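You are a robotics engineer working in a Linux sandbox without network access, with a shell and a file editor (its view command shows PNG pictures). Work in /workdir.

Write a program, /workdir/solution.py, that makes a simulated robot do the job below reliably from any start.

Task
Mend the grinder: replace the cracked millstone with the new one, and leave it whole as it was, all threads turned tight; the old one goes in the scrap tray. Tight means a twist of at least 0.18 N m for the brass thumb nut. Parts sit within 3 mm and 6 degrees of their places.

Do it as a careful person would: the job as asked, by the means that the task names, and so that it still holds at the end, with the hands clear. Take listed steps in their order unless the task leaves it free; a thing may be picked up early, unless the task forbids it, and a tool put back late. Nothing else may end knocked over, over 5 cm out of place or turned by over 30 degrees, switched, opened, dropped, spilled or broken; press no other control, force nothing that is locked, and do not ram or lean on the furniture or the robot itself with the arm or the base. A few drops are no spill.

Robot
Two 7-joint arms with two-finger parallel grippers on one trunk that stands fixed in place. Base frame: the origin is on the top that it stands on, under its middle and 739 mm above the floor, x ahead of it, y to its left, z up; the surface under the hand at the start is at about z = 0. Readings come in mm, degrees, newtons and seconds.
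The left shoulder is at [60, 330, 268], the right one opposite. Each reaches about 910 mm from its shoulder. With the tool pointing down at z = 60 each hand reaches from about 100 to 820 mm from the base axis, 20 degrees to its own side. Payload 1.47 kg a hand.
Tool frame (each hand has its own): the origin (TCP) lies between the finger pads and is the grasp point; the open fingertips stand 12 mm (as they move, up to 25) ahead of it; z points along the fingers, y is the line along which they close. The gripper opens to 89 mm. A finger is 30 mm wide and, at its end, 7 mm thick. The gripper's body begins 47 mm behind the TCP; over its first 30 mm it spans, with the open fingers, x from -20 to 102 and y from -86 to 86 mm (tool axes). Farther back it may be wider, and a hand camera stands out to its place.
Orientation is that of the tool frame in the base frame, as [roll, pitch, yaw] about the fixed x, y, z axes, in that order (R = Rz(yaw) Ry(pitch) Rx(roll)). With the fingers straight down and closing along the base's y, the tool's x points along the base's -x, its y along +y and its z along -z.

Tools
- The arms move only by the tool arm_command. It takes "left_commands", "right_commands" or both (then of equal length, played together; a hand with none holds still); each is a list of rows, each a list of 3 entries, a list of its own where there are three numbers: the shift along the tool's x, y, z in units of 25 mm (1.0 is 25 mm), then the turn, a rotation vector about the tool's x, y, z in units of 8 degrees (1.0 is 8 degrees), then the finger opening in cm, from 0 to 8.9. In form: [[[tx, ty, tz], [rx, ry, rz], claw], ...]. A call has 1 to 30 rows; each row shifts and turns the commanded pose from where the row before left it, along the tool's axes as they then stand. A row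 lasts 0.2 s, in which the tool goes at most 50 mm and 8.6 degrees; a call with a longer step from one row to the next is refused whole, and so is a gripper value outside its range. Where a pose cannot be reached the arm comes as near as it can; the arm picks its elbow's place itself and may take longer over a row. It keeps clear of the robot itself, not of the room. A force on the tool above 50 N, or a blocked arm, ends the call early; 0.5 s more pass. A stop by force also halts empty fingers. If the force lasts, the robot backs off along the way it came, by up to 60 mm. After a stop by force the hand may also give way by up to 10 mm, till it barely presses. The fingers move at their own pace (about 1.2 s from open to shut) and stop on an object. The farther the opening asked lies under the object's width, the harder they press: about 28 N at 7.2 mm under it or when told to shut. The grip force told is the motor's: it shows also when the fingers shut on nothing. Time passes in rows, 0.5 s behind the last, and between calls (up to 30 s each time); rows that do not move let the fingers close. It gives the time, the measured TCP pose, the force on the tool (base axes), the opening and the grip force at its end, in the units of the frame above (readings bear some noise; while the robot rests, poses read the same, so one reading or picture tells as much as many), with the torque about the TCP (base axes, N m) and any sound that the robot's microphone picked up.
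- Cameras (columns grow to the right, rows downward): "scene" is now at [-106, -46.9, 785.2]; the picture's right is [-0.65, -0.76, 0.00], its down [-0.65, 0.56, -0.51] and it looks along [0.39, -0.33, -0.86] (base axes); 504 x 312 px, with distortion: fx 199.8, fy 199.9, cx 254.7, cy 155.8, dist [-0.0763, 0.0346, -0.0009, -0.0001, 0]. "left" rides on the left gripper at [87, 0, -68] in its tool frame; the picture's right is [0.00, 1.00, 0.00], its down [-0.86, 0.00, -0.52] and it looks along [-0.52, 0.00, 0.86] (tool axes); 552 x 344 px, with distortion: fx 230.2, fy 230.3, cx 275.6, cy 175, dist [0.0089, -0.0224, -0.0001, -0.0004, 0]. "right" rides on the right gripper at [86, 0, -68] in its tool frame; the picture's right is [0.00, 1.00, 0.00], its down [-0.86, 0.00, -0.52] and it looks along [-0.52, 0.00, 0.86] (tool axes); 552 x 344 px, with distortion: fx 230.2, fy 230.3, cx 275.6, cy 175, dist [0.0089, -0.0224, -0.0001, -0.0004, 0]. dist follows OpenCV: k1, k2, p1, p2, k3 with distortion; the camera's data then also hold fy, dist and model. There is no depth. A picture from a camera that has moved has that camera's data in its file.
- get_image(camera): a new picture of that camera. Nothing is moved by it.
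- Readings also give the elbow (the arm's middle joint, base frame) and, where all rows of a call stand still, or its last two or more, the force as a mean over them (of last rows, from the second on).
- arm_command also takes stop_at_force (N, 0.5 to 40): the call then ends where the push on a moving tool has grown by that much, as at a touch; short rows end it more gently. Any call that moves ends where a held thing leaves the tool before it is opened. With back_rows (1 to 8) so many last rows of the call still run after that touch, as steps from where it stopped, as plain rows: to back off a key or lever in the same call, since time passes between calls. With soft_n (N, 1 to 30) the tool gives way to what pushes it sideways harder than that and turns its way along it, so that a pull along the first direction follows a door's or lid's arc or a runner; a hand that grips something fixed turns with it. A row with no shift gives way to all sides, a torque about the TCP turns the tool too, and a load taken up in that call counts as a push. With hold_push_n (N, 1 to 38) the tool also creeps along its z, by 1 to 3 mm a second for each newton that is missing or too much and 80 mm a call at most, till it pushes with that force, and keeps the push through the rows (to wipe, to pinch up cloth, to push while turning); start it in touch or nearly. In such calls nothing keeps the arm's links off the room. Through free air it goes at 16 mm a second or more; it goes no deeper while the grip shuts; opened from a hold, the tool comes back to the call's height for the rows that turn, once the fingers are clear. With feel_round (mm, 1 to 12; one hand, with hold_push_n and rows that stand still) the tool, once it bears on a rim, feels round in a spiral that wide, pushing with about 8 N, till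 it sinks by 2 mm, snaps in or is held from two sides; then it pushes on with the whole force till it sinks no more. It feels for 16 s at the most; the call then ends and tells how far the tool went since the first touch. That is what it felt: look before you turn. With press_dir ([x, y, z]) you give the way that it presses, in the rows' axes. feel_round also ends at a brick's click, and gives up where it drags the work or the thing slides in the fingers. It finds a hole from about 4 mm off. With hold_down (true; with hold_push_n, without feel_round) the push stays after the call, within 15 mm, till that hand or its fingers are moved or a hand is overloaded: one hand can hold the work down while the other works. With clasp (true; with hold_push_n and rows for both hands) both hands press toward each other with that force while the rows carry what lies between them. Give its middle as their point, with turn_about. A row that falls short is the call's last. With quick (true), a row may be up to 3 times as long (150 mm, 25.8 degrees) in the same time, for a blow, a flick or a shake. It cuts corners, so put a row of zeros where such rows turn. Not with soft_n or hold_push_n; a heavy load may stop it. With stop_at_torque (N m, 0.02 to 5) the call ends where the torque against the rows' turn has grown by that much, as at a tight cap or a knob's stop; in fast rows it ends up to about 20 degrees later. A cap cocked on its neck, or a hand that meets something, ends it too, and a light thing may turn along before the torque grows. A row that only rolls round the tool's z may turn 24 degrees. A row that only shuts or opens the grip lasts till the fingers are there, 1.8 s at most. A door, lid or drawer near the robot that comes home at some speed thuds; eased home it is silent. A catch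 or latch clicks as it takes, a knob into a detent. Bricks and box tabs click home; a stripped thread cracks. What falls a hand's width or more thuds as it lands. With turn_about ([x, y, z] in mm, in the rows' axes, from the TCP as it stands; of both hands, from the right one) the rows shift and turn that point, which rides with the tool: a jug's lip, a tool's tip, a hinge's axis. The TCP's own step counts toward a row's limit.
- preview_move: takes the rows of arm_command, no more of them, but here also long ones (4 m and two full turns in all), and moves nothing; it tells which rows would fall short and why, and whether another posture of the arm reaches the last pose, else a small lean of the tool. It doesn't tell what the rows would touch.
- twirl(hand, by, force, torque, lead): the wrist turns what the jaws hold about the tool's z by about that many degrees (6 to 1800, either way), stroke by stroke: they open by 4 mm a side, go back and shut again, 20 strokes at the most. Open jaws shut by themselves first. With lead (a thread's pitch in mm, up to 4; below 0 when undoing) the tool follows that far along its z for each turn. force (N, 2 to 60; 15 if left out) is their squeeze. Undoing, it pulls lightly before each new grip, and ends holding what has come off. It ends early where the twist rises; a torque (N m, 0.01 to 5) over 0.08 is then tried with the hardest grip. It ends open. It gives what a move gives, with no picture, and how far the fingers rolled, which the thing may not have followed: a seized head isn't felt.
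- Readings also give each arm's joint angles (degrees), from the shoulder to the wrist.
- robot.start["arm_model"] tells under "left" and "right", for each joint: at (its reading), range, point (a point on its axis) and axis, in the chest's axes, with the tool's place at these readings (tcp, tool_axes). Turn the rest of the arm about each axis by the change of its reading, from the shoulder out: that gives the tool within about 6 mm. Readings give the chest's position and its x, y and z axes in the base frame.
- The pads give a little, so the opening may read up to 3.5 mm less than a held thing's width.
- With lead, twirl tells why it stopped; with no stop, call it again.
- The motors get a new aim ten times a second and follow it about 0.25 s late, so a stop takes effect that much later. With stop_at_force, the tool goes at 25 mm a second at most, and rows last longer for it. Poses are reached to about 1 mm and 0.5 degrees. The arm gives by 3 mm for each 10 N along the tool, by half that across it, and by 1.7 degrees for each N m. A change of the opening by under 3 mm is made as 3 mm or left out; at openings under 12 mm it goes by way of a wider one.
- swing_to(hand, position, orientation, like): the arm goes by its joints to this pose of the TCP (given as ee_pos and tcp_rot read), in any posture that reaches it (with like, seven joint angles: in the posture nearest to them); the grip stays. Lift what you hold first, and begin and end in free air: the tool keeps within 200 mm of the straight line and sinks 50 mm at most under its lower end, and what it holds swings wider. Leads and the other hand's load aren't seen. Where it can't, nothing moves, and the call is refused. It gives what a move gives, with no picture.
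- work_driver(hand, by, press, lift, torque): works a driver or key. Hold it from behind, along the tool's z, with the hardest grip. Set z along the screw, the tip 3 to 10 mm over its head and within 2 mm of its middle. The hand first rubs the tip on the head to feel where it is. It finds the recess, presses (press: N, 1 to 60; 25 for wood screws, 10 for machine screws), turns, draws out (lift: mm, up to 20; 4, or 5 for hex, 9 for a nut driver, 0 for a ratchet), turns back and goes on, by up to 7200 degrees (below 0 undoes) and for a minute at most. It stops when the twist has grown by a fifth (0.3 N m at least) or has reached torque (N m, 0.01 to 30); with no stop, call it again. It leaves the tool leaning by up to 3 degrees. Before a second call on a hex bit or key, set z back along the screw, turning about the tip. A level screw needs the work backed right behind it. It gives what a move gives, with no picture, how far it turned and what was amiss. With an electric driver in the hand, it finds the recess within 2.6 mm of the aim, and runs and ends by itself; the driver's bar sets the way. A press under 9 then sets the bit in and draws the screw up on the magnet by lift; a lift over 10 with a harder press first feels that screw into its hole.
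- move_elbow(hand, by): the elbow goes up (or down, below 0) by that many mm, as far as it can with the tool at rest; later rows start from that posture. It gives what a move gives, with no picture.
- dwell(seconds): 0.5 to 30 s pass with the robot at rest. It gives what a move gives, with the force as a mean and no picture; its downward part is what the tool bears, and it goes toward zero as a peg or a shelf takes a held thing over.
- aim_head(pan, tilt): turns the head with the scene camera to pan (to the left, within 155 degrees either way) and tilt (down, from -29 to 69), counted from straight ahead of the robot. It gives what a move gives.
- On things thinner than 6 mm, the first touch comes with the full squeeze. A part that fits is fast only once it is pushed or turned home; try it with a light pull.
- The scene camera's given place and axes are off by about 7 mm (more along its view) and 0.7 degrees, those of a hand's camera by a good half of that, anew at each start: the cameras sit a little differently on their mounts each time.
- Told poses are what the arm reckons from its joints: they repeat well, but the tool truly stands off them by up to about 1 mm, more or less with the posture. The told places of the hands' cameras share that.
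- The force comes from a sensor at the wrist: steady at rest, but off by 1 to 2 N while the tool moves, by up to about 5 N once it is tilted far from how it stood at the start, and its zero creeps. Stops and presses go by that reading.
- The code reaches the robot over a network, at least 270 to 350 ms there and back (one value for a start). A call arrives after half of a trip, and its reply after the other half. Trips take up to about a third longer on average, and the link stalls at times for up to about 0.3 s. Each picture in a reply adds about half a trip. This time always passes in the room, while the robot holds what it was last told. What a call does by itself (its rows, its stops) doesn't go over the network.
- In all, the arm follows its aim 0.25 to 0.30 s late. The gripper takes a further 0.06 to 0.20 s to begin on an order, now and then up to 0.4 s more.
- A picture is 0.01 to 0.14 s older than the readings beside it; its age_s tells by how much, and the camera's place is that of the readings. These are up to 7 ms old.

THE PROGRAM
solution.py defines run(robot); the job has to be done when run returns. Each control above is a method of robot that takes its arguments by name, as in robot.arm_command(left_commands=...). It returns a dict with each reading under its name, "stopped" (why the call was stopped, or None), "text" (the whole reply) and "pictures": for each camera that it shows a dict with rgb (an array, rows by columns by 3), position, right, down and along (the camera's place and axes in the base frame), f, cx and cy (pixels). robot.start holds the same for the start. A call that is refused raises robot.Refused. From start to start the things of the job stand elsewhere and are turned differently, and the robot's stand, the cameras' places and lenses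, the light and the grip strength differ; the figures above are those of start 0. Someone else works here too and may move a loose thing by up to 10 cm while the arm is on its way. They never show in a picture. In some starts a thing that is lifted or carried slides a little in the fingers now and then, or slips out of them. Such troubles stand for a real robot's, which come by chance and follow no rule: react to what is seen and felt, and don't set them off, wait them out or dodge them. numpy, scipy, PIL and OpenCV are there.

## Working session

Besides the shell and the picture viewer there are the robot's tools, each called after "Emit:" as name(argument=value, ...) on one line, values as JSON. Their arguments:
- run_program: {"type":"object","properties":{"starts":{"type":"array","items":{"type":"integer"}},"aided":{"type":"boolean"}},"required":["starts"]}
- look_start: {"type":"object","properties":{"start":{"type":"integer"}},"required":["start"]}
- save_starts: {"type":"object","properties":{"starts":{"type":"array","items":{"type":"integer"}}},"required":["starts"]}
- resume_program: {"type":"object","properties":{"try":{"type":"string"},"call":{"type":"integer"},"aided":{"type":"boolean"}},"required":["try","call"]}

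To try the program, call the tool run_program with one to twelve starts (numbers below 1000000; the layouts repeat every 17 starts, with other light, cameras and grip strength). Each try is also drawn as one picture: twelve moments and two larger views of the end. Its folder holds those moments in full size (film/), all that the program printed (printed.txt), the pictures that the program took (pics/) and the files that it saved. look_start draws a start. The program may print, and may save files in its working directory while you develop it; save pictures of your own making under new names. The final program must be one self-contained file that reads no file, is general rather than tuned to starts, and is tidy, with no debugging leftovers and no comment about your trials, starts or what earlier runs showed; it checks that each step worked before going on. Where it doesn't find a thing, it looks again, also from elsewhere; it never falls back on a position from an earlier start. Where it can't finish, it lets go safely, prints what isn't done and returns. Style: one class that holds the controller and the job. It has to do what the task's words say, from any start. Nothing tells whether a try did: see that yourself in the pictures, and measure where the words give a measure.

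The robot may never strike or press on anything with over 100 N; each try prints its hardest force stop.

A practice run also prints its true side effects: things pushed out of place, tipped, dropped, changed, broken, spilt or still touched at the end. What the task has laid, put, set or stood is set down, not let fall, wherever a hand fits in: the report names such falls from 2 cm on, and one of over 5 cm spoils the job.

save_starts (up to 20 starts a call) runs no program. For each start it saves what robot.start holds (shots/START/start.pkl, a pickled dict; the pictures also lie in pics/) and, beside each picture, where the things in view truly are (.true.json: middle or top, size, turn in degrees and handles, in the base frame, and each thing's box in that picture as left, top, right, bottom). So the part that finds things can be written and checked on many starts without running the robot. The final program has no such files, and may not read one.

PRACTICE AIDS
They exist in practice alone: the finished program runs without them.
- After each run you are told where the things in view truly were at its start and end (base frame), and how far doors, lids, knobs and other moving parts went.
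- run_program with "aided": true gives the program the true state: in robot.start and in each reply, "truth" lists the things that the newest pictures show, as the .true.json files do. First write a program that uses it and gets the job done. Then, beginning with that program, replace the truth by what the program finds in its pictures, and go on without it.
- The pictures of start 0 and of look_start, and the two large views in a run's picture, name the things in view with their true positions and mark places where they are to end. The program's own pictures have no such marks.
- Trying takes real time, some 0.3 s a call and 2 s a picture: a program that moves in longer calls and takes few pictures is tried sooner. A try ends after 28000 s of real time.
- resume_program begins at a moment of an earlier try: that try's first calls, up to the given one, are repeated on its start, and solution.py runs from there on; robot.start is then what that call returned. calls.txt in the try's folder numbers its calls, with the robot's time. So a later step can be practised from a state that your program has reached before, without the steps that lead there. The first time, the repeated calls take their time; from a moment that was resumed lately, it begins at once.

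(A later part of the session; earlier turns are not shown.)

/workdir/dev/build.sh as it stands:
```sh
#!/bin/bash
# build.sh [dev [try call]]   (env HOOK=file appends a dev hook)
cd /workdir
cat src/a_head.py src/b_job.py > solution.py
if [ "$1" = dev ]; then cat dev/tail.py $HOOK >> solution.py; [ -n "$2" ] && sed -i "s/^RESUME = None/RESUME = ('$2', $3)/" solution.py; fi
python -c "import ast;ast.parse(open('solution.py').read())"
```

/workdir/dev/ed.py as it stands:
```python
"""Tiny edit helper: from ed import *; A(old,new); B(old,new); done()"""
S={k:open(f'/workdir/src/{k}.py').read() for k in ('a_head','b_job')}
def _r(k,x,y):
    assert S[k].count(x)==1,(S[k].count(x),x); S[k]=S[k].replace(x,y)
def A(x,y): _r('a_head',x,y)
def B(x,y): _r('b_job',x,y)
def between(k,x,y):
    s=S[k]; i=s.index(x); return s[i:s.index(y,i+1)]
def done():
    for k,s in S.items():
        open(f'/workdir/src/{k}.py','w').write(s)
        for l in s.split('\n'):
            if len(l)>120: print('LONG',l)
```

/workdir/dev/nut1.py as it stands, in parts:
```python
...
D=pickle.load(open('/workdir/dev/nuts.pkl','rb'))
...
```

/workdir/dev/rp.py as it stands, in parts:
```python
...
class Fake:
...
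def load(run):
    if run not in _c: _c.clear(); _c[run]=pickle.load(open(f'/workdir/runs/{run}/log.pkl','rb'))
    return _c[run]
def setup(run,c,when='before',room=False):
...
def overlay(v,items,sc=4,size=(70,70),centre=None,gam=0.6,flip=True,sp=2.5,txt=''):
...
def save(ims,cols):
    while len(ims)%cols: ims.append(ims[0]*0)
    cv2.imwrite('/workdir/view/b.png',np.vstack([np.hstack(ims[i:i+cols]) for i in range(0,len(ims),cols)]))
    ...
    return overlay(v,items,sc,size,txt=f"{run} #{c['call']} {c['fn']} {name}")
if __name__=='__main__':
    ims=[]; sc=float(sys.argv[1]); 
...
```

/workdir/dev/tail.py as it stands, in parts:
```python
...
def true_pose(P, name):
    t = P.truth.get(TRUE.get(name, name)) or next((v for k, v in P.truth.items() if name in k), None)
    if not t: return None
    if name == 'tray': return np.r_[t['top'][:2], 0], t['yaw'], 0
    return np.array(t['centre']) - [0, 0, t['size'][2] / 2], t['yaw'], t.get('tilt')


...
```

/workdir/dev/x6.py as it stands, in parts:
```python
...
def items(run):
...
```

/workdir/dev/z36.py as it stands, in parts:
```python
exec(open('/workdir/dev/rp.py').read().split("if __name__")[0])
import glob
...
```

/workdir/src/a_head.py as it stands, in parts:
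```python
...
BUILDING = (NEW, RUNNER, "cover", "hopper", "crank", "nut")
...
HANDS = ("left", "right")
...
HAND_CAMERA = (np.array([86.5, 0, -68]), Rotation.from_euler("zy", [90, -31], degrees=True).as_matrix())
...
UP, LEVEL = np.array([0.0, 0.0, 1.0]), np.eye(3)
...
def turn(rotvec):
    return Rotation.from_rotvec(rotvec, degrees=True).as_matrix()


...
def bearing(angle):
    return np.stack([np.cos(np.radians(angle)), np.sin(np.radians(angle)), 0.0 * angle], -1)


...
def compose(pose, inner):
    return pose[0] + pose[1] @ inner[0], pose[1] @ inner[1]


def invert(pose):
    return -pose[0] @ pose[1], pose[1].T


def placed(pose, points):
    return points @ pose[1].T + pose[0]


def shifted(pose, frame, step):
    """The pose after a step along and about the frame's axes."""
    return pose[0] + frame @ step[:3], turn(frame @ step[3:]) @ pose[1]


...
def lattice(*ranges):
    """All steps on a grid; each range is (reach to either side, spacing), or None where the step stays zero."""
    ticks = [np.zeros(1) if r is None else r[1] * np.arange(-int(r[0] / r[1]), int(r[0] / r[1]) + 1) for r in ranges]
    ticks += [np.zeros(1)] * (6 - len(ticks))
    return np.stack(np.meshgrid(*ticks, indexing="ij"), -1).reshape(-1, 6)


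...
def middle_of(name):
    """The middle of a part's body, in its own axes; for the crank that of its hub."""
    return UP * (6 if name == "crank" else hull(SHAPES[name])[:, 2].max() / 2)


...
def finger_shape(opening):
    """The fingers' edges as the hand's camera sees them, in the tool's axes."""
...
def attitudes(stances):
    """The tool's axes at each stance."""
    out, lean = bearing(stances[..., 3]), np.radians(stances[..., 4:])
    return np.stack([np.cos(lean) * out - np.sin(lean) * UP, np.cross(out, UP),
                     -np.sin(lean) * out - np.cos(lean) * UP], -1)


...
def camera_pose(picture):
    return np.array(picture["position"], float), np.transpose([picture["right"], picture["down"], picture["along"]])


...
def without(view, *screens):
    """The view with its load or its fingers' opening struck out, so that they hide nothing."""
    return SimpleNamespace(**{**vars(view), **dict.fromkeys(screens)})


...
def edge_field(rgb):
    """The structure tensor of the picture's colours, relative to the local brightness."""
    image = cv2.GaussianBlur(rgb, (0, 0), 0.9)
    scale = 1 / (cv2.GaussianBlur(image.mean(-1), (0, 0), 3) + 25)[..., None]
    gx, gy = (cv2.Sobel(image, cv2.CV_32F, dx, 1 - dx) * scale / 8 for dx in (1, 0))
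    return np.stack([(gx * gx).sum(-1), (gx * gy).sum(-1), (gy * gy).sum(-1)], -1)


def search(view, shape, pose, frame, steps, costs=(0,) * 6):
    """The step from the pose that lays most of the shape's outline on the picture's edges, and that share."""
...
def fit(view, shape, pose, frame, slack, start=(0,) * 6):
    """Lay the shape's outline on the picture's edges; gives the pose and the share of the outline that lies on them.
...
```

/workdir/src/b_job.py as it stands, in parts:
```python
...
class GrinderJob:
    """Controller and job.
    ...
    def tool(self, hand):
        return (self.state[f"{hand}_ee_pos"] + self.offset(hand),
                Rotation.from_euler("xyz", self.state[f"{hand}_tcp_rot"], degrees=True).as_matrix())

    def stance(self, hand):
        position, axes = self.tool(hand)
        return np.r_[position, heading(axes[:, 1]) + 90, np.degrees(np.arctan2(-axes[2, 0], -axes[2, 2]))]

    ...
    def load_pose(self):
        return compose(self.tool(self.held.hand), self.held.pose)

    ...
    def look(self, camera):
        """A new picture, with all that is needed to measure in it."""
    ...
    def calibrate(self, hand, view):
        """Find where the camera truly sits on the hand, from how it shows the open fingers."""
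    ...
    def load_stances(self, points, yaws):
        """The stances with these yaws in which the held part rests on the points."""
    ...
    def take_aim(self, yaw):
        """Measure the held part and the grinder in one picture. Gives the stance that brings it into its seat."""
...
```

View /workdir/runs/051_start690/film.png

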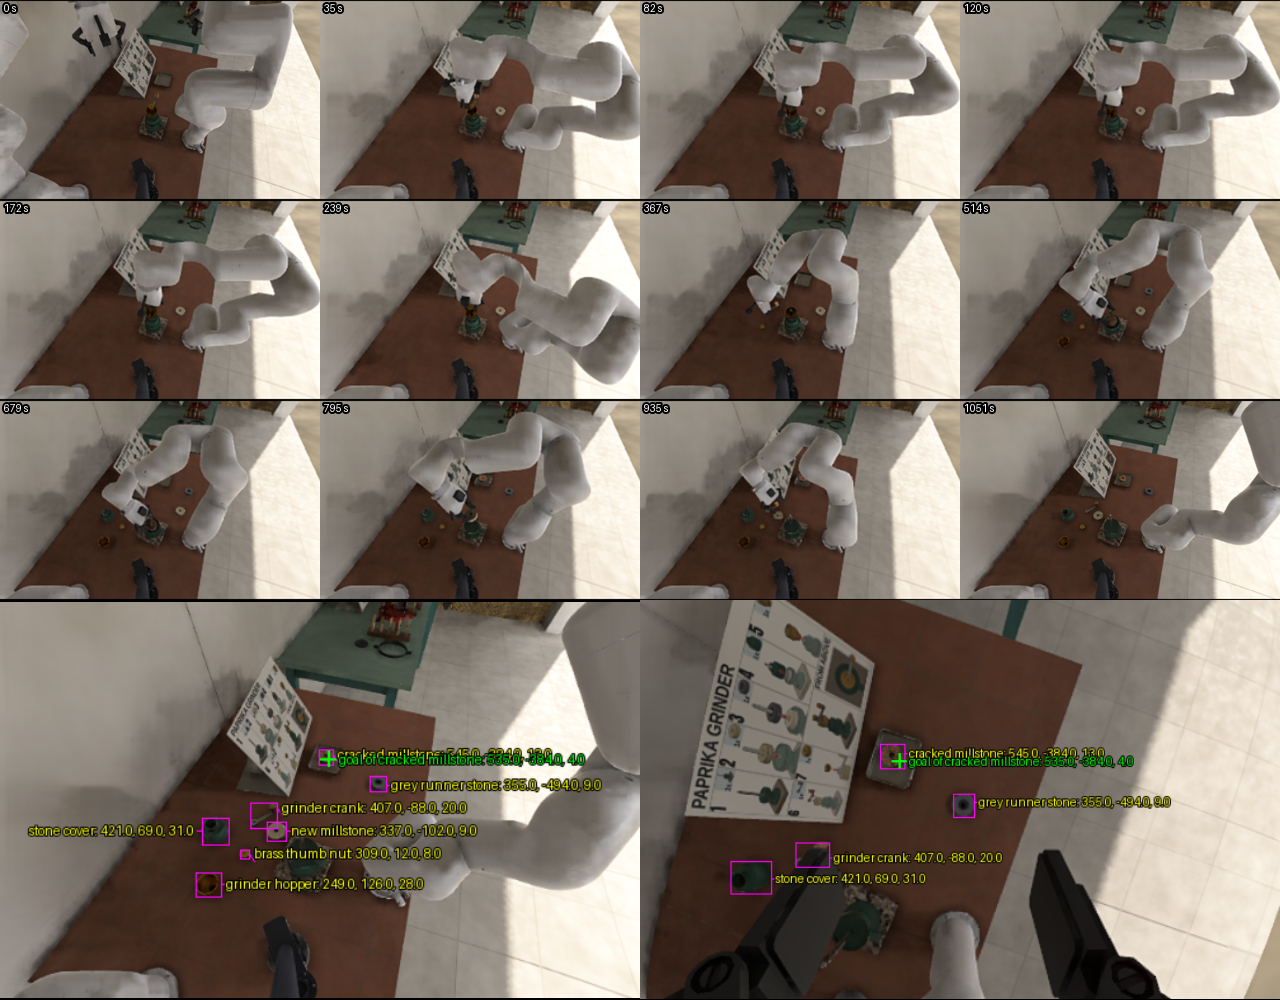

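```bash
cd /workdir && export OMP_NUM_THREADS=1 OPENBLAS_NUM_THREADS=1; cat > dev/z37.py <<'E'
# camera self-calibration from the pictures of an unaided run
exec(open('/workdir/dev/rp.py').read().split("if __name__")[0])
import glob,json
def view_of(f,opening=88.7):
    p=json.load(open(f)); rgb=cv2.imread(f[:-4]+'png')[...,::-1].astype(np.float32)
    v=SimpleNamespace(rgb=rgb,edges=edge_field(rgb),eye=camera_pose(p),f=p['f'],fy=p.get('fy',p['f']),cx=p['cx'],cy=p['cy'],dist=p.get('dist',[0]*5),opening=opening,load=None)
    v.tool=compose(v.eye,invert(HAND_CAMERA)); return v
def cal(v):
    shape,pose,frame=finger_shape(v.opening),v.tool,v.tool[1]; v=without(v,'opening')
    for steps in (lattice((14,2),(8,0.5),(14,2)),lattice((2,0.5),(1,0.25),(2,0.5))): pose=shifted(pose,frame,search(v,shape,pose,frame,steps)[0])
    pose,support=fit(v,shape,pose,frame,(20,20,20,0,0,0)); return compose(invert(pose),v.eye)[0]-HAND_CAMERA[0],support,pose
def files(run,hand='[lr]*'): return sorted(glob.glob(f'/workdir/runs/{run}/pics/*_{hand}.json'),key=lambda f:int(f.split('/')[-1].split('_')[0]))
if __name__=='__main__':
    for d in sorted(glob.glob('/workdir/runs/'+sys.argv[1]+'*')):
        run=d.split('/')[-1]; out=[]
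        for hand in HANDS:
            for f in files(run,hand)[:4]:
                if int(f.split('/')[-1].split('_')[0])>12: continue
                m,s,_=cal(view_of(f)); out.append(f"{hand[0]}{f.split('/')[-1][1:3]} {m[0]:.1f},{m[1]:.1f},{m[2]:.1f} s{s:.2f}")
        print(run[9:],*out,sep=' | ')
E
ls runs/051_start690/pics | head -24 | tr '\n' ' '; python dev/z37.py 051
```

```text
000_left.json 000_left.png 000_right.json 000_right.png 000_scene.json 000_scene.png 004_left.json 004_left.png 005_right.json 005_right.png 006_scene.json 006_scene.png 009_left.json 009_left.png 010_right.json 010_right.png 011_scene.json 011_scene.png 015_right.json 015_right.png 019_right.json 019_right.png 025_right.json 025_right.png 680 | l00 1.0,-0.2,-4.7 s0.95 | l04 1.1,-0.3,-4.7 s0.97 | l10 1.1,-0.2,-4.7 s1.00 | r00 0.2,0.9,-5.0 s1.00 | r05 0.2,0.7,-5.1 s0.98 | r11 0.2,0.8,-4.9 s0.89
681 | l00 2.7,-0.4,-5.2 s0.83 | l04 2.8,-0.3,-6.0 s0.97 | l10 3.0,-0.2,-5.7 s1.00 | r00 -0.1,3.2,-2.3 s1.00 | r05 -0.0,3.3,-2.1 s0.97 | r11 0.0,3.2,-2.1 s0.84
682 | l00 1.0,2.5,-5.4 s0.89 | l04 1.0,2.5,-5.4 s0.94 | l09 1.0,2.6,-5.0 s1.00 | r00 -3.8,-0.1,4.6 s0.84 | r05 -3.4,-0.3,4.9 s0.84 | r10 -3.5,-0.3,5.0 s0.84
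683 | l00 -3.6,-2.8,-1.1 s0.95 | l04 -3.5,-2.8,-1.0 s0.91 | l10 -3.5,-2.7,-1.0 s0.91 | r00 2.1,-1.2,-1.6 s0.76 | r05 2.1,-1.2,-2.7 s0.92 | r11 2.1,-1.2,-2.6 s0.79
684 | l00 -1.4,-2.0,4.2 s0.98 | l04 -1.4,-2.1,4.1 s0.93 | l09 -1.2,-2.0,4.1 s0.88 | r00 -3.8,-0.5,7.1 s0.96 | r05 -3.6,-0.6,7.0 s1.00 | r10 -3.6,-0.5,7.0 s0.98
685 | l00 -0.4,2.6,5.5 s0.98 | l04 -0.3,2.6,5.4 s0.95 | l09 -0.3,2.6,5.5 s0.96 | r00 0.8,1.5,-4.0 s0.97 | r05 0.9,1.4,-4.2 s0.98 | r10 0.9,1.4,-4.2 s0.95
686 | l00 0.3,4.0,-0.6 s0.90 | l04 0.3,4.0,-0.7 s0.98 | l09 0.4,4.1,-0.7 s1.00 | r00 -3.4,2.9,3.9 s0.80 | r05 -3.4,2.9,5.0 s0.79 | r10 -3.4,2.9,5.0 s0.79
687 | l00 -6.3,2.4,6.6 s1.00 | l04 -6.3,2.4,6.7 s0.97 | l09 -6.1,2.5,6.6 s0.95 | r00 -4.5,1.1,-1.7 s0.97 | r05 -4.3,1.1,-1.7 s0.98 | r10 -4.3,1.1,-1.7 s0.98
688 | l00 0.4,-0.4,-1.0 s0.84 | l04 0.5,-0.3,-1.2 s0.98 | l10 0.4,-0.3,-1.4 s0.95 | r00 -1.7,-1.3,-0.0 s0.90 | r05 -1.5,-1.4,0.2 s0.84 | r11 -1.6,-1.4,0.2 s0.85
689 | l00 -1.5,5.5,-1.8 s0.97 | l04 -1.6,5.5,-1.7 s0.95 | l10 -1.5,5.6,-1.6 s0.98 | r00 3.1,7.3,-4.8 s0.86 | r05 2.7,7.1,-5.0 s0.77 | r11 2.7,7.1,-5.0 s0.84
690 | l00 -1.1,-1.6,3.0 s0.86 | l04 -1.0,-1.6,2.9 s0.83 | l09 -0.9,-1.6,3.5 s0.79 | r00 -2.0,8.2,4.2 s0.59 | r05 0.8,7.2,-0.3 s0.57 | r10 -0.2,6.6,0.8 s0.52
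691 | l00 1.3,-1.8,1.8 s0.98 | l04 1.4,-1.8,1.8 s1.00 | l10 1.6,-1.7,1.7 s0.93 | r00 3.4,-2.0,0.9 s0.84 | r05 3.4,-2.0,0.7 s0.95 | r11 3.4,-2.0,0.9 s0.95
```

```bash
cd /workdir && export OMP_NUM_THREADS=1 OPENBLAS_NUM_THREADS=1; cat > dev/z38.py <<'E'
exec(open('/workdir/dev/z37.py').read().split("if __name__=='__main__'")[0])
ims=[]
for run,n in [a.split(':') for a in sys.argv[1:]]:
    f=glob.glob(f'/workdir/runs/{run}/pics/{int(n):03d}_[lr]*.json')[-1]; v=view_of(f); m,s,pose=cal(v)
    im=overlay(without(v,'opening'),[(finger_shape(88.7),pose)],4,(160,55),centre=np.array([276,225.]),gam=0.5,sp=2.0,txt=f'{run} {n} {m.round(1)} {s:.2f}'); ims.append(im)
save(ims,1)
E
python dev/z38.py 051_start690:5 051_start690:0 051_start689:5
```

```text
(no output)
```

View /workdir/view/b.png

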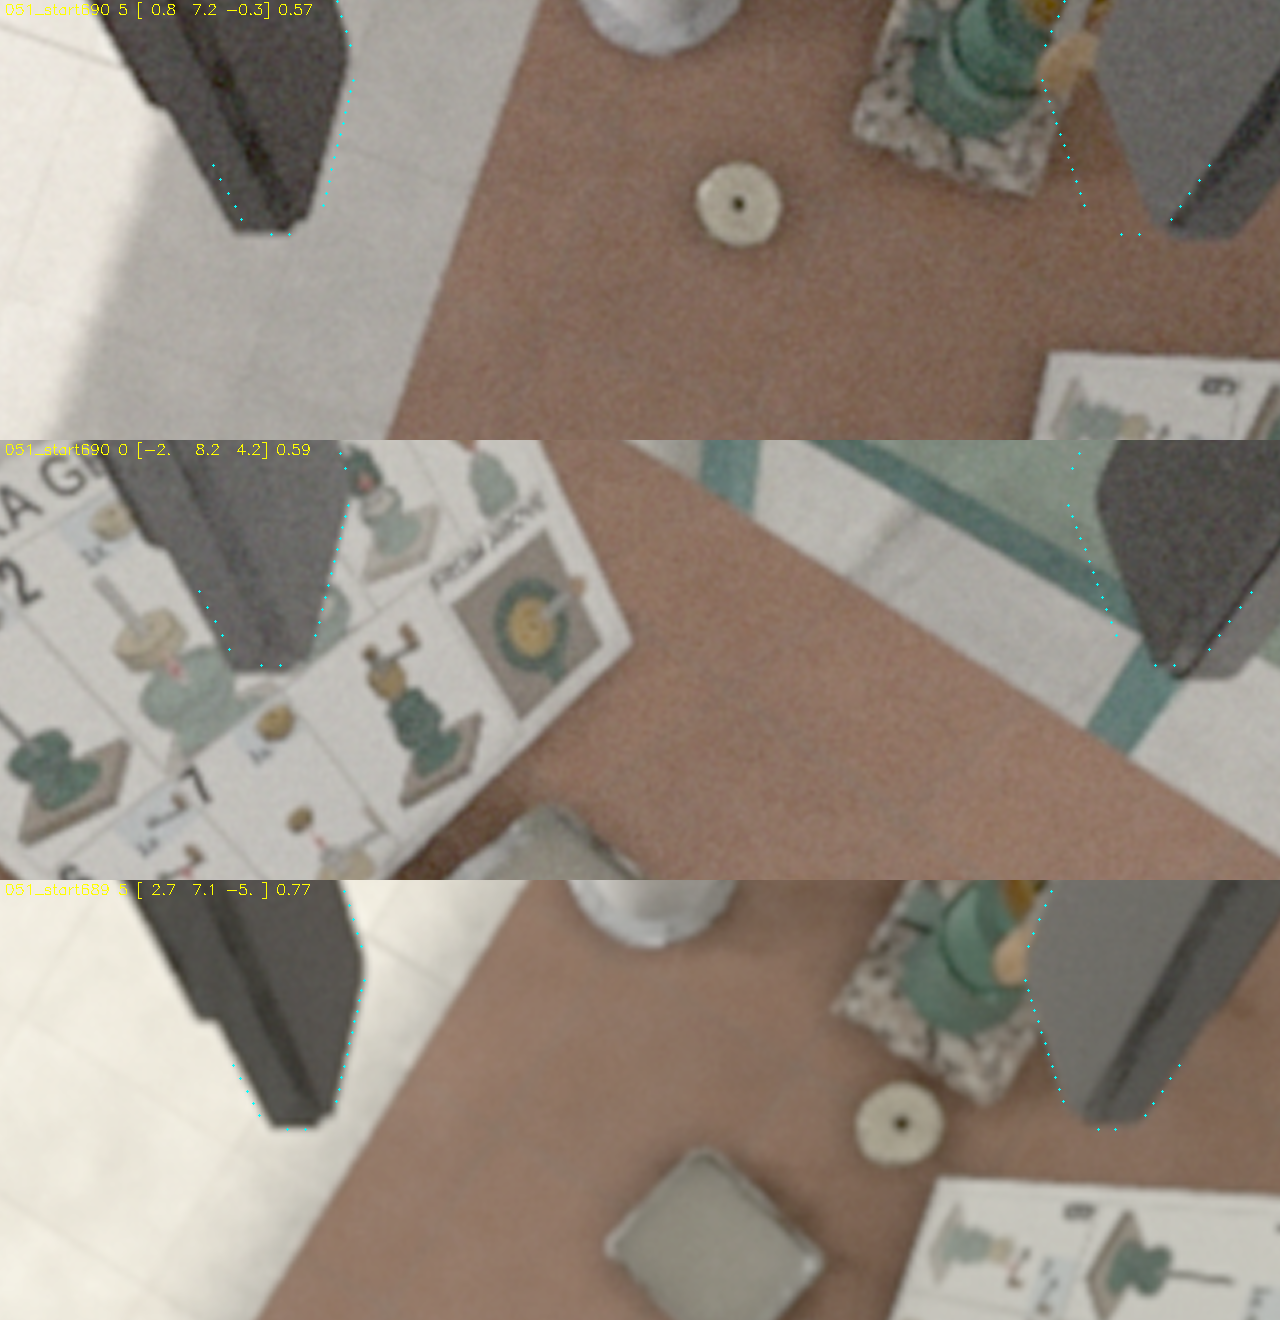

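```bash
cd /workdir && export OMP_NUM_THREADS=1 OPENBLAS_NUM_THREADS=1; cat > dev/z39.py <<'E'
exec(open('/workdir/dev/z37.py').read().split("if __name__=='__main__'")[0])
import time
def cal2(v,slack=(20,20,20,0,0,0)):
    shape,pose,frame=finger_shape(v.opening),v.tool,v.tool[1]; v=without(v,'opening')
    for steps in (lattice((20,2),(18,0.75),(24,2)),lattice((2,0.5),(1,0.25),(2,0.5))): pose=shifted(pose,frame,search(v,shape,pose,frame,steps)[0])
    pose,support=fit(v,shape,pose,frame,slack); m=compose(invert(pose),v.eye)
    return m[0]-HAND_CAMERA[0],support,pose,Rotation.from_matrix(HAND_CAMERA[1].T@m[1]).as_rotvec(degrees=True)
if __name__=='__main__':
    for n in (0,5,10):
        v=view_of(f'/workdir/runs/051_start690/pics/{n:03d}_right.json'); t=time.time(); print(n,cal2(v)[:2],round(time.time()-t,2),cal2(v,(20,20,20,2,2,2))[::1][3],cal2(v,(20,20,20,2,2,2))[:2])
    seen={}
    for d in sorted(glob.glob('/workdir/runs/0[345]*')+glob.glob('/workdir/shots/*')):
        k=re.search(r'(\d+)$',d).group(1)
        if glob.glob(d+'/pics/000_left.json'): seen[k]=d
    R=[]
    for k,d in seen.items():
        for h in HANDS:
            m,s,_,_=cal2(view_of(f'{d}/pics/000_{h}.json')); R.append((*m,s,int(k)))
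    R=np.array(R); print(len(R),'mean',R[:,:3].mean(0),'sd',R[:,:3].std(0),'max',abs(R[:,:3]).max(0),'support pct',np.percentile(R[:,3],[0,2,5,25,50]).round(2).tolist())
    np.set_printoptions(precision=2); print(R[np.argsort(R[:,3])[:8]]); print(R[np.argsort(-abs(R[:,1]))[:8]])
E
time python dev/z39.py
```

```text
0 (array([-6.1,  9.7,  6.2]), np.float64(0.7241379310344828)) 0.08 [ 0.1 -0.1 -0.4] (array([-6. ,  9.4,  6.6]), np.float64(0.9655172413793104))
5 (array([-5.4,  9.4,  6.5]), np.float64(0.7758620689655172)) 0.08 [ 0.  -0.1 -0.3] (array([-5.8,  9.5,  6.5]), np.float64(0.9482758620689655))
10 (array([-5.4,  9.4,  6.4]), np.float64(0.7758620689655172)) 0.08 [-0.2 -0.3 -0.3] (array([-5.8, 10. ,  6.9]), np.float64(0.9827586206896551))
394 mean [-0.5  0.3  0.2] sd [3.3 2.6 4.1] max [ 9.8  9.7 11.5] support pct [0.67, 0.74, 0.76, 0.89, 0.95]
[[   -2.8     -1.86     4.75     0.67   101.  ]
 [   -2.73     0.61     7.57     0.71 54321.  ]
 [   -2.24     3.31     8.26     0.72   348.  ]
 [    5.96    -1.64     0.97     0.72   103.  ]
 [   -6.07     9.72     6.18     0.72   690.  ]
 [   -6.7      1.98     1.68     0.73   610.  ]
 [   -9.35     1.66    11.14     0.73   111.  ]
 [   -0.15     1.99     2.01     0.73   515.  ]]
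[[  -6.07    9.72    6.18    0.72  690.  ]
 [  -2.42    8.43    4.27    1.    229.  ]
 [  -2.7     7.69    5.6     0.98  601.  ]
 [  -4.19    7.68    5.93    0.95 2501.  ]
 [   3.14    7.3    -4.83    0.86  689.  ]
 [  -4.79    7.1     4.18    0.9   306.  ]
 [  -2.67    6.51   -0.39    0.85  518.  ]
 [  -2.63   -6.34    1.28    0.98  255.  ]]
real	0m43.616s
user	0m40.809s
sys	0m0.743s
```

```bash
cd /workdir && export OMP_NUM_THREADS=1 OPENBLAS_NUM_THREADS=1; for r in 042 045 046 051; do echo "== $r"; for d in runs/${r}_*; do grep -h "Trying" $d/printed.txt | sed "s/Trying again, as the //" | grep -v slipped | sed "s/^/${d##*start} /" ; done | grep -v "^690" | sort | uniq -c | tr -s ' ' | tr '\n' ';'; echo; done; diff <(cat bak/v3d/solution.py) solution.py | grep -c '^[<>]'; cat > dev/z40.py <<'E'
exec(open('/workdir/dev/z39.py').read().split("if __name__=='__main__':\n    for n in")[0])
np.set_printoptions(precision=2)
for d in sorted(glob.glob('/workdir/runs/051*')):
    run=d.split('/')[-1]; h=max(HANDS,key=lambda h:len(files(run,h))); out=[]
    for f in files(run,h)[:3]:
        v=view_of(f); a=cal2(v); b=cal2(v,(20,20,20,0,0,0)); c=cal2(v,(20,20,20,1,1,1)); out.append(f'{a[1]:.2f}>{c[1]:.2f} r{c[3]}')
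    print(run[9:],h[0],a[0].round(1),*out)
E
python dev/z40.py
```

```text
== 042
 1 422 hopper isn't where it was.; 1 54321 cover isn't where it was.;
== 045
 1 510 hopper doesn't go into its seat.; 1 510 right hand was held back on its way up.; 1 511 crank isn't where it was.; 1 512 new millstone isn't where it was.; 1 513 cover isn't where it was.; 1 514 cover didn't meet the table where it should.; 1 514 nut isn't where it was.; 1 515 nut isn't where it was.; 1 517 nut's thread didn't take.; 1 522 nut's thread didn't take.; 1 522 tray has been moved.; 1 526 hopper isn't where it was.;
== 046
 1 520 cover isn't where it was.; 1 524 hopper doesn't go into its seat.;
== 051
 1 680 runner stone isn't where it was.; 2 681 hopper doesn't go into its seat.; 1 681 nut's thread didn't take.; 1 682 nut has shifted in the fingers.; 1 682 nut's thread didn't take.; 1 683 hopper doesn't go into its seat.; 1 683 nut isn't where it was.; 1 684 hopper has shifted in the fingers.; 1 684 hopper isn't where it was.; 1 689 cover isn't where it was.; 1 691 tray has been moved.;
89
680 r [ 0.2  0.8 -4.9] 1.00>1.00 r[ 0.07  0.02 -0.12] 0.98>0.98 r[-0.05 -0.09 -0.1 ] 0.89>0.95 r[-0.14 -0.01 -0.18]
681 l [ 3.  -0.2 -5.7] 0.83>0.95 r[-0.06  0.02  0.35] 0.97>1.00 r[-0.15  0.14  0.23] 1.00>0.95 r[-0.15  0.14  0.13]
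682 r [-3.5 -0.3  5. ] 0.84>0.97 r[-0.19  0.05 -0.31] 0.84>0.95 r[-0.25 -0.04 -0.32] 0.84>0.97 r[-0.33 -0.11 -0.25]
683 r [ 2.1 -1.2 -2.6] 0.76>0.95 r[-0.02 -0.    0.37] 0.92>0.98 r[ 0.02 -0.14  0.37] 0.79>0.90 r[ 0.02 -0.1   0.32]
684 r [-3.6 -0.5  7. ] 0.96>0.96 r[-0.13 -0.11  0.04] 1.00>1.00 r[-0.07 -0.09  0.03] 0.98>0.98 r[-0.07 -0.13  0.02]
685 r [ 0.9  1.4 -4.2] 0.97>0.95 r[-0.22  0.16 -0.25] 0.98>1.00 r[-0.2   0.17 -0.28] 0.95>0.98 r[-0.18  0.15 -0.3 ]
686 r [-3.4  2.9  5. ] 0.80>0.98 r[-0.02 -0.   -0.43] 0.79>0.95 r[-0.12 -0.05 -0.56] 0.79>0.95 r[-0.09 -0.05 -0.59]
687 r [-4.3  1.1 -1.7] 0.97>0.97 r[-0.24 -0.05 -0.2 ] 0.98>0.98 r[-0.14 -0.13 -0.15] 0.98>0.98 r[-0.18 -0.11 -0.16]
688 r [-1.6 -1.4  0.2] 0.90>0.98 r[ 0.17  0.11 -0.24] 0.84>0.95 r[ 0.05 -0.01 -0.21] 0.85>0.98 r[ 0.12 -0.04 -0.29]
689 r [ 2.7  7.1 -5. ] 0.86>1.00 r[-0.04  0.2   0.24] 0.77>0.80 r[-0.06  0.17  0.21] 0.84>0.91 r[0.01 0.1  0.27]
690 r [-5.4  9.4  6.4] 0.72>0.97 r[ 0.02 -0.08 -0.38] 0.78>0.95 r[ 0.02 -0.11 -0.32] 0.78>0.98 r[-0.04 -0.23 -0.32]
691 r [ 3.4 -2.   0.9] 0.84>0.97 r[-0.08 -0.1  -0.26] 0.95>0.98 r[-0.14 -0.19 -0.18] 0.95>1.00 r[-0.1  -0.15 -0.13]
```

```bash
cd /workdir && cat dev/bias3.py; echo ----; cat dev/z20.py; echo ----; sed -n 1,75p dev/tail.py | cut -c1-220
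```

```text
from rp import *
import glob
rows=[]
for pat in sys.argv[1:]:
 for r in sorted(glob.glob(f'/workdir/runs/{pat}*/log.pkl')):
    run=r.split('/')[-2]; D=load(run); L,C=D['log'],D['ctx']
    for i,c in enumerate(C):
        h=c['worker']
        if 'result' in c and c['fn']=='locate_load' and i+1<len(C) and C[i+1]['fn']=='locate_base' and C[i+1]['call']==c['call']:
            j,v,_=setup(run,c); name=j.held.name; p0,R0=j.tool(h); Y=turn(j.stance(h)[3]*UP)
            es=[]
            for n in range(c['call']-1,len(L)):
                if L[n][0]=='get_image' and n==c['call']: continue
                if n>c['call'] and (L[n][0]!='arm_command' or L[n][1].get('stop_at_force')!=2) or len(es)>5: break
                rep=L[n][2]; p=np.array(rep[h+'_ee_pos']); R=Rotation.from_euler('xyz',rep[h+'_tcp_rot'],degrees=True).as_matrix()
                class P: truth={t['name']:t for t in rep.get('truth',[])}
                a,b=true_pose(P,name),true_pose(P,'base')
                off=c['after']['held'].pose
                if a and b: es.append((a[0]-b[0]-(R@off[1]@[37.5,0,0] if name=='crank' else 0))-(p+R@off[0]-p0-R0@off[0]))
            if not es: continue
            true=np.mean(es,0)
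            S0=c['result'][1]; B0=C[i+1]['result'][1]
            S1=fit([v],SHAPES[name],S0,(5,2,5,0,0.3,0))[0]
            S2=fit([v],SHAPES[name],S0,(5,2,5,0.3,1,0))[0]
            sh=stacked(j.stack,['base'])
            def top(sl):
                o,A=fit([v],stacked(j.stack,['base'],-205),(B0[0]+205*UP,B0[1]),sl)[0]; return o,A
            B1=top((3,3,3,0.2,0.2,1)); B2=top((3,3,3,1,1,1))
            f=lambda x:(x@Y)[:2]
            row=[f(S0[0]-B0[0]-true),f(S1[0]-S0[0]),f(S2[0]-S0[0]),f(B1[0]-B0[0]),f(B2[0]-B0[0]),f(S1[0]-B1[0]-true),f(S1[0]-B2[0]-true)]
            print(run,name[:4],len(es),'old',row[0],'dS',row[1],row[2],'dB',row[3],row[4],'tilt',np.degrees(f(B2[1][:,2])),'new',row[5],row[6])
----
import glob,re,sys,collections
S=collections.defaultdict(list)
for d in sorted(sum([glob.glob('/workdir/runs/'+a+'*') for a in sys.argv[1:]],[])):
    cur=None
    for l in open(d+'/log.txt'):
        m=re.match(r'\s*> feel_in (.*)',l)
        if m: cur=m.group(1).strip(); S[cur].append(0); continue
        if cur and not l.startswith('    '): cur=None
        if cur and 'stop_at_force=2 ' in l: S[cur][-1]+=1
for k,v in S.items(): print(k,len(v),sorted(collections.Counter(v).items()))
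----


# ---------------------------------------------------------------- DEV ONLY
import pickle, traceback, time, copy
np.set_printoptions(precision=1, suppress=True, linewidth=220)
RESUME = None


class Proxy:
    def __init__(s, robot, replay=None):
        s.r = robot; s.Refused = robot.Refused; s.start = replay[0][2] if replay else robot.start
        s.log = [('start', {}, s.start)]; s.replay = replay or []; s.f = open('log.txt', 'w'); s.depth = 0
        s.truth = {}; s.ctx = []; s.pics = 0; s.note(s.start); s.t = 0

    def note(s, rep):
        for x in rep.get('truth', []) or []: s.truth[x['name']] = x

    def w(s, *a):
        print('  ' * s.depth + ' '.join(str(x) for x in a), file=s.f, flush=True)

    def __getattr__(s, name):
        def f(**kw):
            n = len(s.log)
            if n < len(s.replay):
                nm, k0, rep = s.replay[n]
                assert nm == name, (n, nm, name)
                if isinstance(rep, str):
                    s.log.append((name, kw, rep)); raise s.Refused(rep)
            else:
                try: rep = getattr(s.r, name)(**kw)
                except s.Refused as e:
                    s.log.append((name, kw, str(e))); s.w(f'#{n}', name, 'REFUSED', e); raise
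            s.log.append((name, kw, rep)); s.note(rep)
            h = kw.get('hand') or ('left' if 'left_commands' in kw else 'right')
            if name == 'get_image': s.w(f'#{n} pic', kw['camera']); return rep
            s.t = rep['time_s']
            opts = {k: (len(v) if k.endswith('commands') else v) for k, v in kw.items() if k not in ('hand', 'position', 'orientation', 'like')}
            R = Rotation.from_euler('xyz', rep[h + '_tcp_rot'], degrees=True).as_matrix()
            yl = np.array([wrap(heading(R[:, 1]) + 90), np.degrees(np.arctan2(-R[2, 0], -R[2, 2])), np.degrees(np.arcsin(R[2, 1]))])
            s.w(f'#{n} {s.t:.0f}s', name.replace('arm_command', 'cmd'), h[0], ' '.join(f'{k.replace("left_commands", "n").replace("right_commands", "n")}={v}' for k, v in opts.items()), np.array(rep[h + '_ee_pos']), yl,
                'F', np.array(rep[h + '_ft_force']), 'Tz', rep[h + '_ft_torque'][2], 'op', rep[h + '_opening'], 'STOP ' + rep['stopped'][:(60 if name == 'arm_command' else 300)] if rep['stopped'] else '')
            extra = [l for l in rep['text'].split('\n') if l and not l.startswith(('left_', 'right_', 'chest', 'head', 'time_s', 'truth', 'stopped', 'Stopped'))]
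            if extra and (name != 'arm_command' or 'sound' in ' '.join(extra) or 'feel_round' in kw): s.w('    ', ' | '.join(extra)[:400])
            return rep
        return f


TRUE = dict(base='grinder base', tray='scrap', nut='brass thumb nut')


def true_pose(P, name):
    t = P.truth.get(TRUE.get(name, name)) or next((v for k, v in P.truth.items() if name in k), None)
    if not t: return None
    if name == 'tray': return np.r_[t['top'][:2], 0], t['yaw'], 0
    return np.array(t['centre']) - [0, 0, t['size'][2] / 2], t['yaw'], t.get('tilt')


def versus(P, name, pose, job, hand=None):
    t = true_pose(P, name)
    text = f'{name} at {pose[0]} yaw {heading(pose[1][:, 0]):.1f} tilt {tilt_of(pose):.1f}'
    if t is None: return text
    centre = pose[0] + pose[1] @ [37.5, 0, 20] - 20 * UP if name == 'crank' else pose[0]
    if name not in ('base', 'tray', 'crank'):
        half = middle_of(name)[2]; centre = pose[0] + half * (pose[1][:, 2] - UP)
    d = (centre - t[0]) @ turn(job.stance(hand or job.busy)[3] * UP)
    return text + f' ERR {d} true yaw {t[1]} tilt {t[2]}'


def snapshot(job):
    d = copy.deepcopy({k: v for k, v in vars(job).items() if k not in ('robot', 'room', 'arms', 'state')})
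    d['state'] = {k: v for k, v in job.state.items() if k.startswith(('left', 'right'))}
    return d


def restore(job, P):
```

```bash
cd /workdir && export OMP_NUM_THREADS=1 OPENBLAS_NUM_THREADS=1; cat > dev/z41.py <<'E'
# effect of calibrating the camera's roll on the aims of logged runs
exec(open('/workdir/dev/rp.py').read().split("if __name__")[0])
import glob
np.set_printoptions(precision=2)
def mount(v,roll):
    v=without(v,'opening'); v.eye=compose(v.tool,HAND_CAMERA); shape,pose,frame=finger_shape(88.7),v.tool,v.tool[1]
    for steps in (lattice((20,2),(18,0.75),(24,2)),lattice((2,0.5),(1,0.25),(2,0.5))): pose=shifted(pose,frame,search(v,shape,pose,frame,steps)[0])
    pose,s=fit(v,shape,pose,v.eye[1],(20,20,20,0,0,roll)); return compose(invert(pose),v.eye),s
rows=[]
for d in sorted(sum([glob.glob('/workdir/runs/'+a+'*') for a in sys.argv[1:]],[])):
    run=d.split('/')[-1]; D=load(run); L,C=D['log'],D['ctx']; h=C[-1]['after']['worker']
    n0=[n for n,e in enumerate(L) if e[0]=='get_image' and e[1]['camera']==h][0]
    r=Fake(L[0][2]); j=GrinderJob(r); r.next=L[n0][2]; v=j.look(h); M=[mount(v,0),mount(v,1)]
    roll=Rotation.from_matrix(HAND_CAMERA[1].T@M[1][0][1]).as_rotvec(degrees=True)[2]
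    for i,c in enumerate(C):
        if c['fn']=='locate_load' and i+1<len(C) and C[i+1]['fn']=='locate_base' and C[i+1]['call']==c['call']:
            n=c['call']+1
            if L[n][0]!='arm_command' or L[n][1].get('stop_at_force')!=2: continue
            aims=[]
            try:
                for m in M:
                    j,v,r=setup(run,c); j.mounts[h]=(m[0],1.0); name=j.held.name; aims.append(j.take_aim(j.stance(h)[3]))
            except LookupError: continue
            probes=0
            while L[n][0]=='arm_command' and len(L[n][1][h+'_commands'])>1 and not (name=='nut' and L[n][1].get('hold_push_n')==3): probes+=L[n][1].get('stop_at_force')==2; n+=1
            j.state.update(L[n-1][2]); end=j.stance(h); Y=turn(end[3]*UP)
            rows.append((run,name,roll,probes,*[((end-a)[:3]@Y)[:2] for a in aims]))
pickle.dump(rows,open('/workdir/dev/z41.pkl','wb'))
for name in BUILDING:
    R=[x for x in rows if x[1]==name]; ro=np.array([x[2] for x in R]); a=np.array([x[4] for x in R]); b=np.array([x[5] for x in R])
    print(f'{name:14s}',len(R),'probes %.2f'%np.mean([x[3] for x in R]),'plain mean',a.mean(0),'sd',a.std(0),'roll mean',b.mean(0),'sd',b.std(0),'delta sd',(a-b).std(0),'slope y',np.polyfit(ro,a[:,1],1)[0].round(2),np.polyfit(ro,b[:,1],1)[0].round(2))
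print('roll sd',np.std([x[2] for x in rows]).round(2),np.mean([x[2] for x in rows]).round(2))
E
time python dev/z41.py 038 039
```

```text
new millstone  24 probes 1.96 plain mean [-0.41 -0.12] sd [0.96 0.41] roll mean [-0.43 -0.04] sd [1.06 0.5 ] delta sd [0.21 0.54] slope y -0.57 1.05
runner stone   24 probes 1.54 plain mean [-0.35 -0.14] sd [1.3  0.59] roll mean [-0.43 -0.1 ] sd [1.35 0.52] delta sd [0.28 0.59] slope y -1.14 0.7
cover          24 probes 1.00 plain mean [-0.07 -0.03] sd [0.33 0.47] roll mean [-0.12 -0.02] sd [0.34 0.63] delta sd [0.22 0.38] slope y 0.03 1.13
hopper         26 probes 1.00 plain mean [ 0.11 -0.02] sd [0.65 0.43] roll mean [0.2  0.04] sd [0.86 0.59] delta sd [0.66 0.49] slope y -0.2 1.41
crank          24 probes 1.00 plain mean [ 0.03 -0.44] sd [0.69 0.53] roll mean [-0.05 -0.39] sd [0.65 0.43] delta sd [0.27 0.4 ] slope y -1.14 0.13
nut            28 probes 1.00 plain mean [-0.05 -0.17] sd [0.45 0.5 ] roll mean [-0.18 -0.25] sd [0.72 0.43] delta sd [0.63 0.38] slope y -0.75 0.35
roll sd 0.3 0.02
real	2m15.122s
user	2m10.510s
sys	0m2.674s
```

```bash
cd /workdir && export OMP_NUM_THREADS=1 OPENBLAS_NUM_THREADS=1; cat > dev/z42.py <<'E'
# measured (load - seat) against the truth, with and without the camera's roll
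exec(open('/workdir/dev/z41.py').read().split("rows=[]")[0])
rows=[]
for d in sorted(sum([glob.glob('/workdir/runs/'+a+'*') for a in sys.argv[1:]],[])):
    run=d.split('/')[-1]; D=load(run); L,C=D['log'],D['ctx']; h=C[-1]['after']['worker']
    n0=[n for n,e in enumerate(L) if e[0]=='get_image' and e[1]['camera']==h][0]
    r=Fake(L[0][2]); j=GrinderJob(r); r.next=L[n0][2]; v=j.look(h); M=[mount(v,0),mount(v,1)]
    roll=Rotation.from_matrix(HAND_CAMERA[1].T@M[1][0][1]).as_rotvec(degrees=True)[2]
    for i,c in enumerate(C):
        if c['fn']=='locate_load' and i+1<len(C) and C[i+1]['fn']=='locate_base' and C[i+1]['call']==c['call']:
            n=c['call']+1
            if L[n][0]!='arm_command' or L[n][1].get('stop_at_force')!=2: continue
            E=[]
            try:
                for m in M:
                    j,v,r=setup(run,c); j.mounts[h]=(m[0],1.0); name=j.held.name; st=j.stance(h); aim=j.take_aim(st[3])
                    a=true_pose(r,name); b=true_pose(r,{'hopper':'cover','nut':'base'}.get(name,'base'))
                    t=a[0]-b[0]-(37.5*bearing(float(a[1])) if name=='crank' else 0)
                    aim=j.load_stances(compose((aim[:3],attitudes(aim)),j.held.pose)[0],aim[3]); seat=compose((aim[:3],attitudes(aim)),j.held.pose)[0]
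                    lp=j.load_pose(); mid=placed(lp,middle_of(name)*(name!='crank'))
                    E.append((((mid-seat)-t)@turn(st[3]*UP))[:2])
            except LookupError: continue
            rows.append((run,name,roll,0,*E))
pickle.dump(rows,open('/workdir/dev/z42.pkl','wb'))
for name in BUILDING:
    R=[x for x in rows if x[1]==name]; ro=np.array([x[2] for x in R]); a=np.array([x[4] for x in R]); b=np.array([x[5] for x in R])
    print(f'{name:14s}',len(R),'plain mean',a.mean(0),'sd',a.std(0),'roll mean',b.mean(0),'sd',b.std(0),'slope y',np.polyfit(ro,a[:,1],1)[0].round(2),np.polyfit(ro,b[:,1],1)[0].round(2))
E
time python dev/z42.py 038 039
```

```text
new millstone  24 plain mean [-0.74  0.02] sd [1.31 0.8 ] roll mean [-0.73  0.11] sd [1.34 0.51] slope y -1.84 -0.22
runner stone   24 plain mean [-1.04 -0.1 ] sd [1.22 0.89] roll mean [-1.1  -0.06] sd [1.31 0.6 ] slope y -2.24 -0.39
cover          24 plain mean [-0.35  0.05] sd [0.79 0.54] roll mean [-0.41  0.05] sd [0.74 0.51] slope y -1.12 -0.02
hopper         26 plain mean [-0.4  -0.08] sd [1.09 0.66] roll mean [-0.29 -0.03] sd [1.01 0.51] slope y -1.41 0.2
crank          24 plain mean [-0.04 -0.06] sd [1.45 1.05] roll mean [-0.12 -0.01] sd [1.33 0.85] slope y -2.21 -0.95
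nut            28 plain mean [-0.48  0.18] sd [1.62 0.69] roll mean [-0.61  0.11] sd [1.51 0.54] slope y -1.4 -0.3
real	2m11.151s
user	2m8.064s
sys	0m3.070s
```

```bash
cd /workdir && export OMP_NUM_THREADS=1 OPENBLAS_NUM_THREADS=1; sed -e 's/M=\[mount(v,0),mount(v,1)\]/M=[mount(v,s) for s in ((0,0,2),(2,2,2),(5,5,2))]; T=[Rotation.from_matrix(HAND_CAMERA[1].T@m[0][1]).as_rotvec(degrees=True) for m in M]/' -e 's/rows.append((run,name,roll,0,\*E))/rows.append((run,name,T,M[0][0][0]-HAND_CAMERA[0],*E))/' -e '/^for name in BUILDING/,$d' -e 's/z42.pkl/z43.pkl/' -e 's/split("rows=\[\]")\[0\])/split("rows=[]")[0].replace("0,0,roll","*roll"))/' dev/z42.py > dev/z43.py; cat >> dev/z43.py <<'E'
for name in BUILDING:
    R=[x for x in rows if x[1]==name]
    print(f'{name:14s}',*[f'| mean {np.mean([x[k] for x in R],0)} sd {np.std([x[k] for x in R],0)}' for k in (4,5,6)])
print('angles mean',np.mean([x[2] for x in rows],0).tolist(),'sd',np.std([x[2] for x in rows],0).round(2).tolist())
runs=sorted({x[0] for x in rows}); X=np.array([[x[4][0] for x in rows if x[0]==r and x[1]==n][-1:] for r in runs for n in BUILDING]).reshape(-1,6); print(np.corrcoef(X.T))
E
time python dev/z43.py 038 039
```

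```text
new millstone  | mean [-0.73  0.1 ] sd [1.34 0.51] | mean [-0.2  0.1] sd [1.19 0.53] | mean [0.09 0.1 ] sd [1.38 0.53]
runner stone   | mean [-1.14 -0.09] sd [1.29 0.57] | mean [-0.65 -0.04] sd [1.04 0.57] | mean [-0.37 -0.05] sd [1.22 0.58]
cover          | mean [-0.4   0.05] sd [0.73 0.51] | mean [-0.26  0.07] sd [0.78 0.49] | mean [-0.18  0.06] sd [0.85 0.51]
hopper         | mean [-0.34 -0.03] sd [1.06 0.51] | mean [-0.15 -0.  ] sd [1.13 0.51] | mean [ 0.03 -0.  ] sd [1.16 0.49]
crank          | mean [-0.13 -0.01] sd [1.33 0.85] | mean [0.32 0.13] sd [0.82 0.73] | mean [0.58 0.18] sd [0.79 0.76]
nut            | mean [-0.57  0.09] sd [1.52 0.54] | mean [-0.26  0.19] sd [1.36 0.54] | mean [-0.26  0.23] sd [1.3  0.57]
angles mean [[-3.590247961702382e-06, -1.205909016148069e-06, 0.013313177888017842], [-0.13854681656168746, 0.0992911379243914, -0.01665004379880573], [-0.21794304935118441, 0.13545174363716184, -0.029505867018658684]] sd [[0.0, 0.0, 0.32], [0.27, 0.33, 0.29], [0.39, 0.43, 0.28]]Traceback (most recent call last):
  File "/workdir/dev/z43.py", line 29, in <module>
    runs=sorted({x[0] for x in rows}); X=np.array([[x[4][0] for x in rows if x[0]==r and x[1]==n][-1:] for r in runs for n in BUILDING]).reshape(-1,6); print(np.corrcoef(X.T))
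                                         ~~~~~~~~^^^^^^^^^^^^^^^^^^^^^^^^^^^^^^^^^^^^^^^^^^^^^^^^^^^^^^^^^^^^^^^^^^^^^^^^^^^^^^^^^^^^^^^
ValueError: setting an array element with a sequence. The requested array has an inhomogeneous shape after 1 dimensions. The detected shape was (144,) + inhomogeneous part.

real	3m8.834s
user	3m5.806s
sys	0m3.629s
```

```bash
cd /workdir && export OMP_NUM_THREADS=1 OPENBLAS_NUM_THREADS=1; PYTHONPATH=dev python - <<'E'
from ed import *
B('lattice((14, 2), (8, 0.5), (14, 2)), lattice((2, 0.5), (1, 0.25), (2, 0.5))','lattice((20, 2), (18, 0.75), (24, 2)), lattice((2, 0.5), (1, 0.25), (2, 0.5))')
B('fit(view, shape, pose, frame, (20, 20, 20, 0, 0, 0))','fit(view, shape, pose, frame, (20, 20, 20, 2, 2, 2))')
B('self.mounts[camera][1] < 0.8:','self.mounts[camera][1] < 0.9:')
done()
E
cat > dev/z44.py <<'E'
exec(open('/workdir/dev/z37.py').read().split("if __name__=='__main__'")[0])
np.set_printoptions(precision=2)
seen={}
for d in sorted(glob.glob('/workdir/runs/0[345]*')):
    if glob.glob(d+'/pics/010_*.json'): seen[re.search(r'(\d+)$',d).group(1)]=d
R=[];Dv=[]
class J: pass
for k,d in seen.items():
    for h in HANDS:
        ms=[]
        for f in files(d.split('/')[-1],h)[1:3]:
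            if int(f.split('/')[-1][:3])>12: continue
            j=J(); j.mounts={h:(HAND_CAMERA,0)}; GrinderJob.calibrate(j,h,view_of(f)); m,s=j.mounts[h]
            ms.append(np.r_[m[0]-HAND_CAMERA[0],Rotation.from_matrix(HAND_CAMERA[1].T@m[1]).as_rotvec(degrees=True),s,int(k)])
        R+=ms
        if len(ms)==2: Dv.append(np.r_[ms[0][:6]-ms[1][:6],ms[0][6],ms[1][6],int(k)])
R=np.array(R);Dv=np.array(Dv); print(len(R),'sd',R[:,:6].std(0),'max',abs(R[:,:6]).max(0),'support',np.percentile(R[:,6],[0,2,10,50])); print('repeat sd',Dv[:,:6].std(0)/1.41,'max',abs(Dv[:,:6]).max(0)); print(Dv[np.argsort(-abs(Dv[:,3:6]).max(1))[:5]])
E
python dev/z44.py; dev/build.sh dev
```

```text
247 sd [3.06 2.69 4.22 0.2  0.31 0.25] max [ 9.71 10.   11.51  0.78  0.91  0.63] support [0.8  0.87 0.92 0.97]
repeat sd [0.13 0.31 0.18 0.1  0.13 0.06] max [0.47 1.67 1.28 0.4  0.77 0.61]
[[  0.04   1.67  -0.09   0.05  -0.77   0.17   1.     1.   516.  ]
 [ -0.34   0.6   -1.28   0.28   0.06   0.61   0.82   0.92 433.  ]
 [ -0.06   1.05  -0.2    0.08  -0.47   0.14   0.91   0.96 616.  ]
 [  0.14   1.03  -0.11  -0.05  -0.47   0.1    0.92   0.97 510.  ]
 [ -0.14   1.04  -0.35   0.13  -0.46   0.11   0.89   0.96 614.  ]]
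```

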